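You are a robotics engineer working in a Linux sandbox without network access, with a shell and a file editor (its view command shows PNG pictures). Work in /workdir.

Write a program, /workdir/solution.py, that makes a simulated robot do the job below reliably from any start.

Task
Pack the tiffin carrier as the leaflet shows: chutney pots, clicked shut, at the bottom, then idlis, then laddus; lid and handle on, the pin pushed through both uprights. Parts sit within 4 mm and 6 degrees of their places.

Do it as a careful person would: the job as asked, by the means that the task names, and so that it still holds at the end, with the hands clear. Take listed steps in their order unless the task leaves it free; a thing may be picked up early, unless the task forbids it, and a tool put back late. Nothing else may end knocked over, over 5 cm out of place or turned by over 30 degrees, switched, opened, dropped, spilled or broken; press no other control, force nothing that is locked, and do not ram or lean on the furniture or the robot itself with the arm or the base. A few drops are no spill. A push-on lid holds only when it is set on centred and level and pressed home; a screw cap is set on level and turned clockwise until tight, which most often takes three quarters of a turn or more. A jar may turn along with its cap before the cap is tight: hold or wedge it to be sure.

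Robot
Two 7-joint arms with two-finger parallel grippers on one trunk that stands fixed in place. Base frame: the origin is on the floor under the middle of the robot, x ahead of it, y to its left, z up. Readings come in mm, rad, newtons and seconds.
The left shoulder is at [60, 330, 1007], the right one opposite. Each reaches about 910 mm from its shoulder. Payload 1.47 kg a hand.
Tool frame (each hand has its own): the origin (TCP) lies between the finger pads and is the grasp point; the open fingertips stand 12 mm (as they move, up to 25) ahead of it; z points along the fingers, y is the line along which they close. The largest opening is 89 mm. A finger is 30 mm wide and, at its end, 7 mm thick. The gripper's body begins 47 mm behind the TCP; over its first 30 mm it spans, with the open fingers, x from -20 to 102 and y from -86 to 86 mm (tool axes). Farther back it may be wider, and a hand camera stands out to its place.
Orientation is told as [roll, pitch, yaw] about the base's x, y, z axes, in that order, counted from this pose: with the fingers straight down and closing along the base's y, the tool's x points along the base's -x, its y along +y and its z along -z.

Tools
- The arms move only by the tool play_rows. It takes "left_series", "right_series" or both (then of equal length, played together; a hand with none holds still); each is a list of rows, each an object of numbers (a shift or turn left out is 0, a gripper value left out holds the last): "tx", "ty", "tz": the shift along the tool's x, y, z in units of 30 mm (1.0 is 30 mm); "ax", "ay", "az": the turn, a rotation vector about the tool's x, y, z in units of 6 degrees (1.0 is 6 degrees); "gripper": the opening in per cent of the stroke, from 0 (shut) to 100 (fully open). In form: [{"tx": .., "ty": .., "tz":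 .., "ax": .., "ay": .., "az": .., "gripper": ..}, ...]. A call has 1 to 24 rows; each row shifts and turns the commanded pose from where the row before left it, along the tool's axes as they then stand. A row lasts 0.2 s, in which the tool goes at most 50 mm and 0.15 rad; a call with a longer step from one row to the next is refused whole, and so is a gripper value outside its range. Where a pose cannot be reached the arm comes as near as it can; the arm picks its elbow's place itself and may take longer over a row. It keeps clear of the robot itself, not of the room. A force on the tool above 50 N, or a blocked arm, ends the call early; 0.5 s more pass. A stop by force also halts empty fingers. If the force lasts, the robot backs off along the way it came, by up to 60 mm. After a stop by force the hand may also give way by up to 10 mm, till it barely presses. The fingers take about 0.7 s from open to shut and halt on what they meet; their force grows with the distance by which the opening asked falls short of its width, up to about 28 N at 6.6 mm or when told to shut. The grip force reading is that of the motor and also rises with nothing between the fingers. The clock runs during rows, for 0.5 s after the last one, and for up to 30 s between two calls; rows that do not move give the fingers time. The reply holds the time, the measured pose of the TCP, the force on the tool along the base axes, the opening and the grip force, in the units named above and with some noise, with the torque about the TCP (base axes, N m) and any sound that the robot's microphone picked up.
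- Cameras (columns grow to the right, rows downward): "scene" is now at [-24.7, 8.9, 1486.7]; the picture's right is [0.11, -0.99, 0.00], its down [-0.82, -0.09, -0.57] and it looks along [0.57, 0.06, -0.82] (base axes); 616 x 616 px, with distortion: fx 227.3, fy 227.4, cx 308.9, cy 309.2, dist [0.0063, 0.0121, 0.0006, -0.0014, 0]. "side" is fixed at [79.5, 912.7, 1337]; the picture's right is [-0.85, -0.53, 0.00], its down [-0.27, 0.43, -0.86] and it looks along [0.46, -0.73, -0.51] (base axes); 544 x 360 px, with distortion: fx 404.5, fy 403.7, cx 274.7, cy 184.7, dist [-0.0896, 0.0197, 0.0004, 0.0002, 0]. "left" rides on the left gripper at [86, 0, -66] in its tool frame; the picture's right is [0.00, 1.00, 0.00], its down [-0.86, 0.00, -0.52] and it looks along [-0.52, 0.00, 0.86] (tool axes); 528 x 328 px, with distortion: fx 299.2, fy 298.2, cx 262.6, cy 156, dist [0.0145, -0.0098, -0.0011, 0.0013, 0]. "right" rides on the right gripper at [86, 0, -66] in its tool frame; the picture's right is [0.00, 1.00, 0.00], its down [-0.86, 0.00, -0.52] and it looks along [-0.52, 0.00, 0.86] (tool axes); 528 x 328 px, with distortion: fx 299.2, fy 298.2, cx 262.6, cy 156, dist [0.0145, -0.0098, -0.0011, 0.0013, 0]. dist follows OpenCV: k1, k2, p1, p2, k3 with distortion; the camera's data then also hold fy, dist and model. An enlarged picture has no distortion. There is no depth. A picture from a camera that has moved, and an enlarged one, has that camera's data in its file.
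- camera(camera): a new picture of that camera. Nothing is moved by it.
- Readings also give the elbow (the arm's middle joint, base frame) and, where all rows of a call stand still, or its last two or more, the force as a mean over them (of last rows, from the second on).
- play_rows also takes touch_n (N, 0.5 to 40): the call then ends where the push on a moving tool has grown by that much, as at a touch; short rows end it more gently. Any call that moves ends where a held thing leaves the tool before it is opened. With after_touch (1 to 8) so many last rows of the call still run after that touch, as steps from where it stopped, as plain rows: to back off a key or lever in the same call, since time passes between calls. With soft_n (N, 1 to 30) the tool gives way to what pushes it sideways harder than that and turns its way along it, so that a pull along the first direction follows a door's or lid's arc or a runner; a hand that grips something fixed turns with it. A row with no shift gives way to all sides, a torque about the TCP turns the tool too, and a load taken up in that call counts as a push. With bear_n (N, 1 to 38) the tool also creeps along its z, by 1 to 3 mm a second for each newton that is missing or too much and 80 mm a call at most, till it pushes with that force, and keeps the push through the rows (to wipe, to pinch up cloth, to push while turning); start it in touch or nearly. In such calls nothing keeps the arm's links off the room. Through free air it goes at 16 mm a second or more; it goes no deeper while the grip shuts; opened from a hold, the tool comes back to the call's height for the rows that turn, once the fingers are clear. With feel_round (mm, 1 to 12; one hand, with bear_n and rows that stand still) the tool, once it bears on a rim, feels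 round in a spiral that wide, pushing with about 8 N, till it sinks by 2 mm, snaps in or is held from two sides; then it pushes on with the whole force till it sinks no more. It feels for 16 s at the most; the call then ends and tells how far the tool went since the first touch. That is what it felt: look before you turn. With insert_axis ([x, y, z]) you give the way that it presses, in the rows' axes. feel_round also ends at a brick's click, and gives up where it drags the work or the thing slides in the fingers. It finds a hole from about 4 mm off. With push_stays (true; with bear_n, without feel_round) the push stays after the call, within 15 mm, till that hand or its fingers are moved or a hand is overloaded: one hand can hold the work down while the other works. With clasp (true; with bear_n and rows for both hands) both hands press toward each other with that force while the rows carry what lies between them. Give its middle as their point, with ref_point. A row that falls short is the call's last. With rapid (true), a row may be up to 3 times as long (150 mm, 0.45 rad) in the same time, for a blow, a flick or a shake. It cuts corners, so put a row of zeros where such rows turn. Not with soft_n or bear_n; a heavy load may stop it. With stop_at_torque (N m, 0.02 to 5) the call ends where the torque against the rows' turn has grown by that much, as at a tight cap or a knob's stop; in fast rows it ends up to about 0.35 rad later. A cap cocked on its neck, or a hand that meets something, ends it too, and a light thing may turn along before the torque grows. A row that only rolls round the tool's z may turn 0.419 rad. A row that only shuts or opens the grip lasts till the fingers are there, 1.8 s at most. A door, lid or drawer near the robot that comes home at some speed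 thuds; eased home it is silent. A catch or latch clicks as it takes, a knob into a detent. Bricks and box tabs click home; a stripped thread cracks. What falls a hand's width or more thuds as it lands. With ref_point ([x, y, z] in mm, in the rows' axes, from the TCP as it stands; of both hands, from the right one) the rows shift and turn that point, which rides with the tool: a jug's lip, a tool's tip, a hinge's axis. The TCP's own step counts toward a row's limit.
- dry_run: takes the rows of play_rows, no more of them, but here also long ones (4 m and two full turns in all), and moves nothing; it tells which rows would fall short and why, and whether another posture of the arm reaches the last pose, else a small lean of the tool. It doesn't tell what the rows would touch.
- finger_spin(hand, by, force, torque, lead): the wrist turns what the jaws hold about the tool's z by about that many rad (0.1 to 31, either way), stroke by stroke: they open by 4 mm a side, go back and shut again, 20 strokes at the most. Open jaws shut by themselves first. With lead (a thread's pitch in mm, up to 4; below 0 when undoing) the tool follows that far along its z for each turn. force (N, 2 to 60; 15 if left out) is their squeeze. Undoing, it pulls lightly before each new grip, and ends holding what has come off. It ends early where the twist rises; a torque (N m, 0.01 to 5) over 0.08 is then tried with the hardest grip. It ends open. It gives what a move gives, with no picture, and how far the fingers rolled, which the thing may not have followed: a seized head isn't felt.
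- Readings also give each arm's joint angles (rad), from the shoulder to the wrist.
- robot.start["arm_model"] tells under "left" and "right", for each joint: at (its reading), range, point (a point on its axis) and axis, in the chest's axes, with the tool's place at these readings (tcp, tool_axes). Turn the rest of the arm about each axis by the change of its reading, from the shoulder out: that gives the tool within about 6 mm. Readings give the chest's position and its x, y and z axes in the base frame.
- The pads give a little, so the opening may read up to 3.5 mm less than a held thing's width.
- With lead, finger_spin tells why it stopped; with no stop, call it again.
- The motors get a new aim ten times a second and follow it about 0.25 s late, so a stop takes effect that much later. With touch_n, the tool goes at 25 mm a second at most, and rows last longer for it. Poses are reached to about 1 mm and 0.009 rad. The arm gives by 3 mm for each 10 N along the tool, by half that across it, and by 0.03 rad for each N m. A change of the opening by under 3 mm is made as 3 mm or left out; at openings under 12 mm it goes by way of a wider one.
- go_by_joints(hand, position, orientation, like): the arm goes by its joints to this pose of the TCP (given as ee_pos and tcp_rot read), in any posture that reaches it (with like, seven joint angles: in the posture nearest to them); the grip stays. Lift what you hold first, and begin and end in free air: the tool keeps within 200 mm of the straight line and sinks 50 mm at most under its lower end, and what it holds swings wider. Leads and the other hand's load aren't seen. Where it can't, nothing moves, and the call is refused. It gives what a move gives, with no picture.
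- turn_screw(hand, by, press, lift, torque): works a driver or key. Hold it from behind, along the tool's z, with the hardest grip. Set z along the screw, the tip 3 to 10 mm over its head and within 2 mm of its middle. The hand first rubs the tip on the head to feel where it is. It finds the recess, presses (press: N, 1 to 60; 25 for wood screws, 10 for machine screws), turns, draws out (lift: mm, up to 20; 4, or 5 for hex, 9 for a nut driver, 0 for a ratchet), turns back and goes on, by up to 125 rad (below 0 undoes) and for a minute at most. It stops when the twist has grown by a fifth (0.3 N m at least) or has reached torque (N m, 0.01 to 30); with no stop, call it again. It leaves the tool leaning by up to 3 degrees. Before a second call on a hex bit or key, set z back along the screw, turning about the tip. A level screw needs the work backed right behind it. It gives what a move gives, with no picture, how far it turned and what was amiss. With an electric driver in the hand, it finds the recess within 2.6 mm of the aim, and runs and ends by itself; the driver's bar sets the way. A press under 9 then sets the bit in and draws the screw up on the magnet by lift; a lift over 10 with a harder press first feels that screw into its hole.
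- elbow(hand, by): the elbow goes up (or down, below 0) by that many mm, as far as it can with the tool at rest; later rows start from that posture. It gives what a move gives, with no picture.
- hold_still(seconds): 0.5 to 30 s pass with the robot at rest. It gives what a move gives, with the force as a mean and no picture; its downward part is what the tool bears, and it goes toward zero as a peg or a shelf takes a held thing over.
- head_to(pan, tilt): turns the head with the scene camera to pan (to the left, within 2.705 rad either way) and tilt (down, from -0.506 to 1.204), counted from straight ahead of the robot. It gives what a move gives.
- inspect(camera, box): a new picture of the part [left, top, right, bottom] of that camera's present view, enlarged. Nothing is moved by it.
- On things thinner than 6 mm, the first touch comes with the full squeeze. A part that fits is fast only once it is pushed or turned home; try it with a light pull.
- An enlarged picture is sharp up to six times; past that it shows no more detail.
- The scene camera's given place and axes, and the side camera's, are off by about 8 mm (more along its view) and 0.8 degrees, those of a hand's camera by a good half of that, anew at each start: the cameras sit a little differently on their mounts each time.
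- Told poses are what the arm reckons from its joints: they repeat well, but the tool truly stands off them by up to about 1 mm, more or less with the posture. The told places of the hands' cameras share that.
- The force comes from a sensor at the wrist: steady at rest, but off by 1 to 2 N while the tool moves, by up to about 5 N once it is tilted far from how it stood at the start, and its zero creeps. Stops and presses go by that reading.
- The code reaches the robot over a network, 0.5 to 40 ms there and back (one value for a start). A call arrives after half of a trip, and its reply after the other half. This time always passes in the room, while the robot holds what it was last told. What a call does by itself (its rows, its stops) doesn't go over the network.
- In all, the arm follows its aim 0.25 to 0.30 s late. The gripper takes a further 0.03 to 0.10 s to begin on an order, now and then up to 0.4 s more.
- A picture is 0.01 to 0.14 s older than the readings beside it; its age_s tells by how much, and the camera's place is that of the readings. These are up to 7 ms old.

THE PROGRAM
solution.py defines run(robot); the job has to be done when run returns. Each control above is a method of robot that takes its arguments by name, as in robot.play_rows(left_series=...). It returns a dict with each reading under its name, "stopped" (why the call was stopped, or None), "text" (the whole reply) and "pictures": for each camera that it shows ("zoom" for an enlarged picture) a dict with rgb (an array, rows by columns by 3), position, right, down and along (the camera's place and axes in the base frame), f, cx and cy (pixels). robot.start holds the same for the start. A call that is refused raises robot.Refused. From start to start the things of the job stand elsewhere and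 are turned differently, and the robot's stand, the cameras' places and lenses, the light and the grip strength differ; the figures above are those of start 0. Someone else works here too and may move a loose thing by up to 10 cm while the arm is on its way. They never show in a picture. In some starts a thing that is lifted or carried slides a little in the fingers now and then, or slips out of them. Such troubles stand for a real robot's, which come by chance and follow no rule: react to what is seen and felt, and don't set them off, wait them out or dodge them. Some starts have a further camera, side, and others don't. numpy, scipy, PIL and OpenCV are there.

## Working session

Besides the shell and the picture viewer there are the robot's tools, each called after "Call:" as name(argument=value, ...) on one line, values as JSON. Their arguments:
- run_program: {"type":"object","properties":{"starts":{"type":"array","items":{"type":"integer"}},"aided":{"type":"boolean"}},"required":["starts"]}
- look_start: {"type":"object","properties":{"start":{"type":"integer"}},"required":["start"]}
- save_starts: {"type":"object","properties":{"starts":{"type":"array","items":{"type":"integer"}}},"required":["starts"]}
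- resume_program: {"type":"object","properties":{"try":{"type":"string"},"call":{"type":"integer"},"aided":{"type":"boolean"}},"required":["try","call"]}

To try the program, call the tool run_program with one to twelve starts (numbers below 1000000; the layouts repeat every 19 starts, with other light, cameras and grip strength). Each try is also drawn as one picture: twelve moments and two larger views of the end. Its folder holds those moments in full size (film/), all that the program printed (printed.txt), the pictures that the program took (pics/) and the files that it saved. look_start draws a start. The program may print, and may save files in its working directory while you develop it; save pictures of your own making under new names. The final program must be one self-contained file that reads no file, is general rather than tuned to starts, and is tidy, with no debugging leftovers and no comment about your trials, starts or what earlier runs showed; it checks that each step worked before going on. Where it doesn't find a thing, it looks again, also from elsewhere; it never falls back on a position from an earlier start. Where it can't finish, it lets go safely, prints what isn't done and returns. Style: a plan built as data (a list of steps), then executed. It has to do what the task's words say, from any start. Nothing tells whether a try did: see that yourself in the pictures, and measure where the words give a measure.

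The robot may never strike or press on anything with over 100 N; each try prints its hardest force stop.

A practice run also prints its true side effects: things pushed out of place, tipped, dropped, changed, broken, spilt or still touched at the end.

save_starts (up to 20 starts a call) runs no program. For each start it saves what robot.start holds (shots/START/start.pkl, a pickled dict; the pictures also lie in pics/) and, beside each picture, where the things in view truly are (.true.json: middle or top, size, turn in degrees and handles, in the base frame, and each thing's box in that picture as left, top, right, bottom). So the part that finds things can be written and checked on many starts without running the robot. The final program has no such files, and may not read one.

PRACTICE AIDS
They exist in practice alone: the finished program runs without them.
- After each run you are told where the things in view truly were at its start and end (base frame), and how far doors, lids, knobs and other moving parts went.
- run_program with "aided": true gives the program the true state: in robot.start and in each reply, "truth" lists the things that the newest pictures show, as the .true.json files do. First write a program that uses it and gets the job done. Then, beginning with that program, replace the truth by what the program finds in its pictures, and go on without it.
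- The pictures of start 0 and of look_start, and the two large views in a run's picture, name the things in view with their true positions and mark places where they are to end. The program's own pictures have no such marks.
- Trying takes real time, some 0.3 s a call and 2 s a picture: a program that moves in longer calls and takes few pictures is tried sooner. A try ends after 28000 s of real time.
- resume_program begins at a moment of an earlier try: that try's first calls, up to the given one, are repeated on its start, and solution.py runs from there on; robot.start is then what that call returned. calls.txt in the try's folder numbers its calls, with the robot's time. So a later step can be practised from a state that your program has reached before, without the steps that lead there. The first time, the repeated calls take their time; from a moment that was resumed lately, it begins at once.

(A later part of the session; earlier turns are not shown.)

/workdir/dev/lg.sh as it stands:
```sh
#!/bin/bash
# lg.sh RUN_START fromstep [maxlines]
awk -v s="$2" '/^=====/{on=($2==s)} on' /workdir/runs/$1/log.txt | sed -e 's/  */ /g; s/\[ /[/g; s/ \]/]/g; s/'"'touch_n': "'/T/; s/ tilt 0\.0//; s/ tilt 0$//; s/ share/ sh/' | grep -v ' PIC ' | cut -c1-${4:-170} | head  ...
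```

View /tmp/a.png

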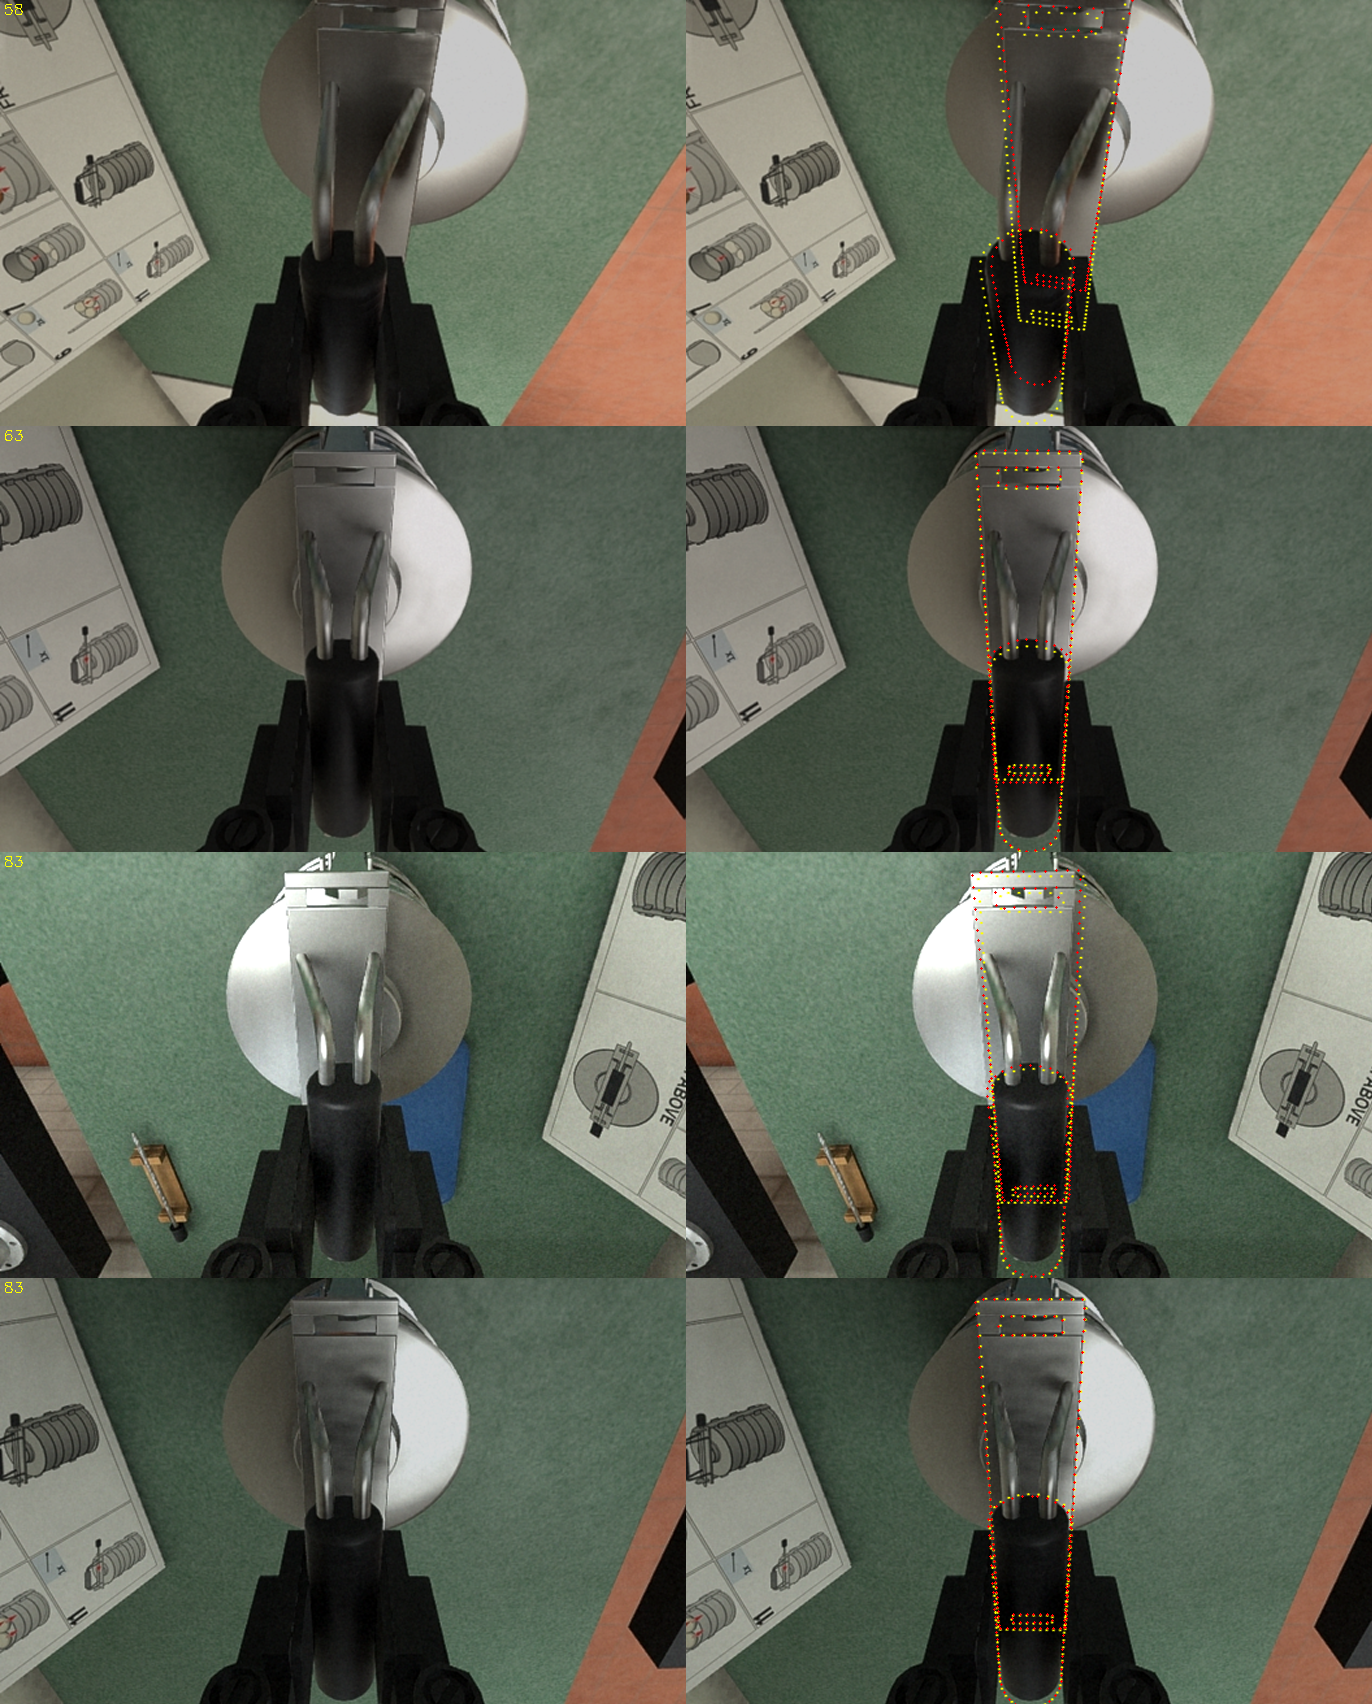

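```bash
cd /workdir && grep -E "=====|TROUBLE" runs/050_start72/log.txt | grep -B1 -A1 TROUBLE | cut -c1-150; n=$(grep -B400 -m1 TROUBLE runs/050_start72/log.txt | grep "=====" | tail -1 | awk '{print $2}'); dev/lg.sh 050_start72 $n 200 170 | grep -E "=====|held|TROUBLE|short|plan|fit tin|fit upr" | head -50; python /tmp/s1.py '05*'
```

```text
===== 1 stand the frame within reach try 0 call 52 t 70.0 cpu 17
!!! TROUBLE the carrier is not where it was
===== 1 stand the frame within reach try 1 call 55 t 86.8 cpu 18
===== 2 put tin 1 in the frame try 0 call 74 t 120.4 cpu 26
!!! TROUBLE the tin is not in the fingers as it should be
===== 2 put tin 1 in the frame try 1 call 89 t 147.2 cpu 27
!!! TROUBLE the left hand was stopped on its way: stopped in row 6 (left hand): the held thing left the tool; the commanded pose is now the measured o
===== 2 put tin 1 in the frame try 2 call 91 t 152.5 cpu 27
!!! TROUBLE the tin does not go down into its place
===== 2 put tin 1 in the frame try 3 call 150 t 240.9 cpu 37
===== 3 pack pot 1 try 0 call 186 t 308.4 cpu 45
!!! TROUBLE the pot slipped from the fingers
===== 3 pack pot 1 try 1 call 201 t 336.7 cpu 48
--
===== 12 pack idli 2 try 0 call 448 t 710.8 cpu 75
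!!! TROUBLE the idli slipped from the fingers
===== 12 pack idli 2 try 1 call 463 t 734.4 cpu 78
===== 1 stand the frame within reach try 0 call 52 t 70.0 cpu 17
!!! TROUBLE the carrier is not where it was
===== 1 stand the frame within reach try 1 call 55 t 86.8 cpu 18
 fit upright [553.9 -2.8 740.5] yaw -174.7 d [0. 0. 0.] sup 0.48 sh 1.00 ERR frame [-0.1 -0.8 0.5] 0
 fit upright [553.9 -2.6 740.5] yaw -174.9 d [0. 0. 0.] sup 0.58 sh 0.77 ERR frame [-0.1 -0.6 0.5] 0
 short 0.0
 short 2.1
 fit upright [553.7 -3.7 740.5] yaw -89.7 d [-0. -0. 0.] sup 0.52 sh 1.00 ERR frame [-1.3 -0.7 0.5] 0
('hand', 0) 78 mean [-0.3  0.1  0. ] sd [0.5 0.7 0.3] p95 [0.9 1.2 1. ]
('hand', 1) 181 mean [-0.2 -0.   0. ] sd [0.4 0.7 0.4] p95 [0.8 1.4 1. ]
('hand', 2) 94 mean [-0.2 -0.1  0. ] sd [0.5 0.6 0.4] p95 [0.9 1.1 1. ]
('hand', 3) 142 mean [-0.  -0.2  0.1] sd [0.5 0.7 0.4] p95 [0.9 1.5 1. ]
('head', 0) 3 mean [-0.5  0.4  0.3] sd [0.3 0.3 0.5] p95 [0.8 0.7 0.9]
('head', 1) 10 mean [-0.2 -0.5  0.1] sd [0.5 0.4 0.7] p95 [0.9 0.9 1.5]
('head', 2) 2 mean [0.4 0.5 1. ] sd [1.9 0.3 1. ] p95 [2.2 0.8 1.9]
('head', 3) 3 mean [0.4 0.5 1. ] sd [0.2 0.4 0. ] p95 [0.7 0.8 1. ]
pot 39 true mean [ 0.6 -0.1] sd [1.3 1.2] seen-true sd [1.1 0.9] worst [(np.float64(3.7), '050_start71'), (np.float64(3.4), '051_start71'), (np.float64(3.2), '050_start63'), (np.float64(2.9), '050_start63'), (np.float64(2.6), '050_start81'), (np.float64(2.6), '050_start85')]
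cap 37 true mean [ 0.1 -0.2] sd [1.3 1.5] seen-true sd [1.  0.9] worst [(np.float64(3.5), '050_start71'), (np.float64(3.3), '051_start74'), (np.float64(3.1), '050_start75'), (np.float64(3.0), '050_start57'), (np.float64(2.9), '050_start75'), (np.float64(2.9), '051_start74')]
idli 36 true mean [ 0.1 -0.1] sd [0.9 0.7] seen-true sd [0.5 0.5] worst [(np.float64(2.1), '050_start72'), (np.float64(2.1), '051_start74'), (np.float64(2.0), '050_start58'), (np.float64(1.8), '050_start57'), (np.float64(1.7), '051_start74'), (np.float64(1.7), '050_start58')]
laddu 36 true mean [ 0.1 -0. ] sd [0.7 0.6] seen-true sd [0.5 0.5] worst [(np.float64(2.0), '050_start57'), (np.float64(1.6), '050_start79'), (np.float64(1.4), '050_start58'), (np.float64(1.4), '050_start57'), (np.float64(1.4), '050_start72'), (np.float64(1.4), '050_start78')]
```

```bash
cd /workdir && dev/lg.sh 050_start72 2 200 170 | grep -v -E " hold|fit disc" | head -100
```

```text
===== 2 put tin 1 in the frame try 0 call 74 t 120.4 cpu 26
 plan tin [581. 147.1 740.5] ('left', array([155.2, 0. , 0.]), array([-106.6, 0. , 0.]), np.float64(1.7)) 0.1 s
75 play r 12 t 123.7 [378.7 -339.2 1199.] [120. -0.1 -0.4] F [0. 0. -0.1] w 25.9 0.1 E7,-228,1282 
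76 play l 13 t 126.9 [499.7 11.4 983.3] [-106.4 0. 0.] F [-0.1 0.2 0.4] w 60.2 0.0 E170,278,1278 
 fit upright [554.4 -2.7 740.5] yaw -89.5 d [0. 0. 0.] sup 0.55 sh 0.81 ERR frame [-0.6 0.3 0.5] 0
79 play l 16 t 131.8 [605.3 198.6 958.5] [155.2 0.1 0.2] F [-0.1 -0.1 -0.1] w 26.9 0.0 E203,326,1268 
80 play l 5 t 133.4 [604.8 198.7 844.5] [155.3 0. 0.1] F [0.1 -0.2 -0.1] w 26.9 0.1 E235,328,1247 
 fit rim [581.2 147.4 740.5] yaw -7.9 d [0.1 0.3 0.] sup 0.44 sh 0.90 ERR tin [-1.8 1.4 0.5] -1
 fit rim [583.2 146.7 740.5] yaw -7.9 d [-0. 0.1 0.] sup 0.85 sh 0.90 ERR tin [0.2 0.7 0.5] -1
 fit tin [583.1 146.8 740.5] yaw -6.5 d [-0.1 0. 0.] sup 0.73 sh 0.93 ERR tin [0.1 0.8 0.5] 0
83 play l 10 {T4.0} t 137.8 [605.5 198.3 789.1] [156.5 -0.1 0.] F [0.2 0.6 0.1] w 26.9 0.0 E259,327,1228 
 short -0.0
84 play l 2 t 139.2 [605.7 198.3 789.3] [156.5 0. 0.] F [0.5 0.6 0.2] w 5.8 27.2 E259,327,1228 
85 play l 5 t 140.8 [605.7 198.3 844.6] [156.4 -0.1 -0.1] F [0. 0.1 -1.4] w 5.8 26.8 E236,327,1247 
86 play l 6 t 142.6 [605.2 197.8 983.4] [156.5 -0.1 -0.1] F [-0.4 0.3 -1.4] w 5.8 27.2 E199,323,1270 
87 play l 15 t 146.2 [501. 12.9 982.8] [-106.4 0.1 -0.1] F [0. 0.2 -1.1] w 3.2 25.8 E169,274,1279 
 held tin moved [-0.9 0.2 -0.] turn [-0.1 0.9 -0.] sure 0.04 WAS 
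!!! TROUBLE the tin is not in the fingers as it should be
===== 2 put tin 1 in the frame try 1 call 89 t 147.2 cpu 27
90 play l 15 t 151.0 [605.1 198.6 982.7] [156.7 0. -0.3] F [-0.6 0.2 -0.6] w 3.2 25.4 E198,325,1269 
91 play l 6 t 152.5 [605.9 198.6 856.6] [156.3 0.1 0.2] F [0.2 0.4 0.] w 0.0 22.7 E232,327,1250 ['heard: thud', 'stopped in row 6 the held thing left the tool; the comman
!!! TROUBLE the left hand was stopped on its way: stopped in row 6 (left hand): the held thing left the tool; the commanded pose is now the measured one
===== 2 put tin 1 in the frame try 2 call 91 t 152.5 cpu 27
92 play l 4 t 153.9 [605.6 198.6 887.] [156.3 0.2 0.2] F [-0.1 -0.2 -0.2] w 0.0 22.6 E220,327,1256 
93 play l 4 t 155.3 [605.6 198.3 959.] [156.3 0.3 0.2] F [-0.4 0.3 0.] w 0.0 22.6 E202,324,1268 
94 play l 11 t 158.1 [380.2 340.6 1199.8] [120.2 0.2 0.2] F [-0.3 0.2 -0.1] w 0.0 22.5 E-11,306,1295 
 plan tin [664.2 336.3 740.5] ('left', array([77.5, 0. , 0.]), array([-148., 0., 0.]), np.float64(2.2)) 0.2 s
98 play l 15 t 169.2 [552.6 20.8 982.1] [-148. 0. -0.1] F [-0.3 0.4 -0.3] w 60.2 0.1 E224,290,1252 
 fit upright [522.6 68.6 740.5] yaw -164.8 d [0. 0. 0.] sup 0.66 sh 0.71 ERR frame [-0.4 0.6 0.5] 0
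101 play l 1 t 171.8 [552.5 21.2 1007.6] [-148.1 0. 0.] F [0.1 0.2 -0.1] w 60.2 0.1 E220,290,1254 
102 go_b l 0 {'hand': 'left', 'position': [552.5, 21.2, 1007.6], 'orientation': [0.0, 0.0, -2.585], 'like': [0.8653547696293004, 0.3905003726252861, -0.3891226299276992, 
103 play l 21 t 179.2 [608.5 348.1 959.] [77.4 0.2 0.1] F [0.3 0.2 0.1] w 27.2 0.0 E189,317,1274 
104 play l 5 t 180.8 [608.8 348.2 843.5] [77.6 0.1 0.] F [-0.3 0.3 -0.1] w 27.2 0.0 E223,307,1254 
 fit rim [665.5 336.1 740.5] yaw 60.7 d [1.3 -0.2 0.] sup 0.85 sh 0.89 ERR tin [-0.5 0.1 0.5] 1
 fit rim [665.5 336.1 740.5] yaw 60.7 d [-0.2 -0.2 0.] sup 0.85 sh 0.89 ERR tin [-0.5 0.1 0.5] 1
 fit tin [665.6 336.2 740.5] yaw 59.4 d [0.1 0.1 0.] sup 0.68 sh 0.91 ERR tin [-0.4 0.2 0.5] -1
107 play l 10 {T4.0} t 185.2 [611.3 349.2 789.4] [76.6 0.1 -0.1] F [-0.2 -0.1 0.] w 27.2 0.0 E249,306,1236 
 short 0.3
108 play l 2 t 186.6 [611.2 349.2 789.4] [76.5 0.1 -0.1] F [-0.5 0. 0.1] w 5.8 27.3 E249,306,1236 
109 play l 5 t 188.2 [611. 349.9 844.5] [76.6 0.1 0.] F [0.1 0.5 -1.6] w 5.8 26.8 E226,309,1252 
110 play l 6 t 190.0 [610.6 349.5 982.3] [76.6 0.1 0.1] F [0. 0.2 -1.3] w 5.8 27.0 E188,318,1276 
111 play l 21 t 194.8 [552.7 20.8 982.1] [-147.7 0.3 0.] F [0.3 0.3 -1.8] w 5.8 27.3 E179,226,1259 
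 held tin moved [-0.6 -0.1 -0.5] turn [0.5 0.5 -0.5] sure 0.44 ERR tin [-0.4 -0.2 0.7] 1 tilt 0 WAS tin [-0.8 -0.6 1.2] 1
 fit upright [522.4 68.7 740.5] yaw -164.8 d [0. 0. 0.] sup 0.53 sh 0.50 ERR frame [-0.6 0.7 0.5] 0
116 play l 1 t 197.8 [552.8 20.6 981.3] [-147.2 0. -0.6] F [0.3 0.6 -1.5] w 5.8 27.2 E181,224,1256 
117 play l 24 {T4.0} t 202.2 [553.5 20.1 898.] [-147.2 -0.4 -0.7] F [0.1 0.1 -1.6] w 5.8 27.6 E193,213,1246 ['stopped in row 10 ']
 short 104.6
118 play l 1 t 203.0 [553.2 21.1 903.9] [-147.2 -0.4 -0.7] F [-0.1 0. -1.] w 5.8 27.1 E190,213,1248 
119 play l 1 t 203.8 [551.3 20.6 904.3] [-147.2 -0.4 -0.7] F [0.6 -0.1 -1.2] w 5.8 26.9 E190,215,1249 
120 play l 18 {T4.0} t 207.6 [552.1 20.1 835.3] [-147.3 -0.4 -0.8] F [0. 0.4 -0.8] w 5.8 27.8 E206,201,1232 ['stopped in row 8 ']
 short 41.9
121 play l 1 t 208.3 [552. 21. 840.8] [-147.3 -0.4 -0.6] F [0.2 0.1 -1.5] w 5.8 26.6 E204,203,1234 
122 play l 1 t 209.1 [553.9 22. 841.5] [-147.2 -0.4 -0.5] F [-0.6 0.1 -1.2] w 5.8 26.8 E204,202,1234 
123 play l 13 {T4.0} t 210.4 [553.7 21.9 831.6] [-147.2 -0.4 -0.5] F [0.3 0. -1.3] w 5.8 27.3 E208,200,1231 ['stopped in row 3 ']
 short 38.2
124 play l 1 t 211.2 [553.7 21.6 837.4] [-147.3 -0.4 -0.5] F [0. 0.6 -1.9] w 5.8 27.4 E206,202,1233 
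125 play l 1 t 212.0 [554.2 19.9 838.1] [-147.2 -0.4 -0.5] F [-0.2 1.4 -1.5] w 5.8 27.5 E206,202,1232 
126 play l 13 {T4.0} t 213.2 [554.1 19.8 831.3] [-147.3 -0.4 -0.5] F [0.4 0.7 -1.5] w 5.8 27.0 E208,199,1230 ['stopped in row 3 ']
 short 37.9
127 play l 1 t 214.0 [554.1 19.6 837.] [-147.3 -0.4 -0.5] F [0.2 0.6 -1.4] w 5.8 27.6 E206,202,1232 
128 play l 1 t 214.8 [552.1 21.9 837.6] [-147.3 -0.4 -0.3] F [1.1 -0.7 -1.8] w 5.8 27.7 E205,203,1234 
129 play l 13 {T4.0} t 216.0 [552.8 22.1 830.8] [-147.2 -0.4 -0.5] F [0.5 0.1 -1.4] w 5.8 26.7 E206,202,1232 ['stopped in row 3 ']
 short 37.4
130 play l 1 t 216.8 [552.4 22.1 836.6] [-147.2 -0.4 -0.5] F [0.1 0.5 -1.6] w 5.8 27.2 E206,203,1234 
131 play l 6 t 218.6 [552.7 21.7 982.6] [-147.2 -0.4 -0.5] F [0.4 0.4 -1.7] w 5.8 27.6 E183,227,1258 
 held tin moved [-2.2 0.7 0.5] turn [-0.5 1.4 -0.9] sure 0.69 ERR tin [1.1 0.7 3.1] 0 tilt 2 WAS tin [-1.1 0.1 2.6] 1 tilt 2
 fit upright [522.6 68.8 740.5] yaw -165.5 d [0. 0. 0.] sup 0.54 sh 0.50 ERR frame [-0.4 -0.2 0.5] 1
136 play l 1 t 221.7 [551.8 21.4 983.1] [-147.2 -1.8 0.1] F [0.2 0.4 -1.7] w 5.8 27.2 E183,230,1258 
137 play l 24 {T4.0} t 228.7 [552.4 22.6 832.6] [-147.2 -1.8 0.1] F [0. -0.1 -1.1] w 5.8 26.4 E209,206,1233 ['stopped in row 15 ']
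 short 39.2
138 play l 1 t 229.4 [552. 22.4 838.3] [-147.3 -1.8 0.1] F [0.1 0.3 -1.8] w 5.8 27.2 E207,208,1235 
139 play l 1 t 230.2 [551. 20.2 838.4] [-147.4 -1.7 0.1] F [1.7 1.5 -1.5] w 5.8 26.3 E207,208,1235 
140 play l 13 {T4.0} t 231.6 [550.5 19.8 831.] [-147.1 -1.3 -0.5] F [0.7 0.4 -1.4] w 5.8 26.7 E209,204,1231 ['stopped in row 3 ']
 short 37.6
141 play l 1 t 232.3 [550.4 20.6 837.2] [-147.1 -1.5 0.] F [0.2 0.6 -1.4] w 5.8 27.3 E207,207,1235 
142 play l 1 t 233.1 [553.5 21.7 836.7] [-147. -2. -0.1] F [-0.7 0.1 -1.9] w 5.8 27.1 E210,206,1232 
143 play l 13 {T4.0} t 234.3 [553.2 22.6 832.2] [-147.1 -2. 0.] F [0.2 0.7 -1.3] w 5.8 27.4 E211,207,1231 ['stopped in row 3 ']
 short 38.8
144 play l 1 t 235.1 [553.2 22.6 838.5] [-147. -2. 0.1] F [0.1 0.6 -1.4] w 5.8 27.5 E209,208,1233 
145 play l 1 t 235.8 [552.3 20.1 838.2] [-147.1 -2. 0.] F [0.1 0.9 -1.7] w 5.8 27.0 E210,208,1233 
146 play l 13 {T4.0} t 237.1 [552.5 20.3 831.9] [-147.1 -2. 0.] F [-0.2 0.4 -1.3] w 5.8 27.1 E210,206,1231 ['stopped in row 3 ']
 short 38.5
147 play l 1 t 237.9 [552.5 20.2 838.1] [-147.1 -2. 0.1] F [0.3 0.7 -1.9] w 5.8 27.1 E209,207,1232 
148 play l 1 t 238.9 [551.2 22.1 838.6] [-147.1 -1.4 0.1] F [0.8 -1. -1.6] w 5.8 27.3 E207,209,1235 
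149 play l 13 {T4.0} t 240.1 [551.8 22.9 831.2] [-147. -1.4 -0.1] F [-0.1 0.8 -1.7] w 5.8 27.6 E210,206,1233 ['stopped in row 3 ']
 short 37.8
150 play l 1 t 240.9 [551.8 22.6 837.1] [-147. -1.4 -0.1] F [-0.3 0.3 -1.6] w 5.8 26.8 E208,208,1234 
!!! TROUBLE the tin does not go down into its place
===== 2 put tin 1 in the frame try 3 call 150 t 240.9 cpu 37
151 play l 4 t 242.3 [551.8 22.6 867.6] [-147. -1.4 0.] F [0.3 0.6 -1.8] w 5.8 27.6 E201,214,1243 
152 play l 5 t 243.9 [552.2 23.6 983.6] [-147. -1.8 0.] F [0.1 0.7 -1.8] w 5.8 27.2 E185,233,1259 
153 play l 21 t 248.7 [611. 349.4 981.7] [78.3 -1.7 0.] F [0. 0.1 -1.5] w 5.8 27.3 E185,323,1276 
154 play l 6 t 250.5 [610.1 349.6 843.8] [77.9 -1.7 0.] F [-0.3 1. -0.9] w 5.8 26.9 E223,314,1254 
155 play l 12 {T4.0} t 254.4 [611. 349. 789.8] [77.9 -2.1 -0.2] F [0.6 0.1 -0.1] w 5.8 27.4 E247,312,1237 ['stopped in row 12 ']
 short 0.4
156 play l 2 t 255.5 [610.8 348.8 789.9] [77.9 -1.4 0.1] F [0. 0.4 -0.4] w 22.1 0.1 E248,313,1238 
157 play l 5 t 257.1 [611.1 349.4 844.7] [77.9 -1.4 0.1] F [0. 0.2 -0.4] w 22.1 0.1 E224,316,1255 
158 play l 5 t 258.7 [611.1 349. 959.1] [77.9 -1.4 0.1] F [0. 0.5 -0.3] w 22.1 0.1 E190,322,1274 
159 play l 11 t 261.5 [380.7 340.5 1200.1] [120.2 0.1 0.] F [0.1 0.7 -0.3] w 22.1 0.1 E-13,345,1294 
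 fit upright [521.4 69.4 740.5] yaw -165.0 d [0. -0. 0.] sup 0.72 sh 0.33 ERR frame [-0.6 0.4 0.5] -0
```

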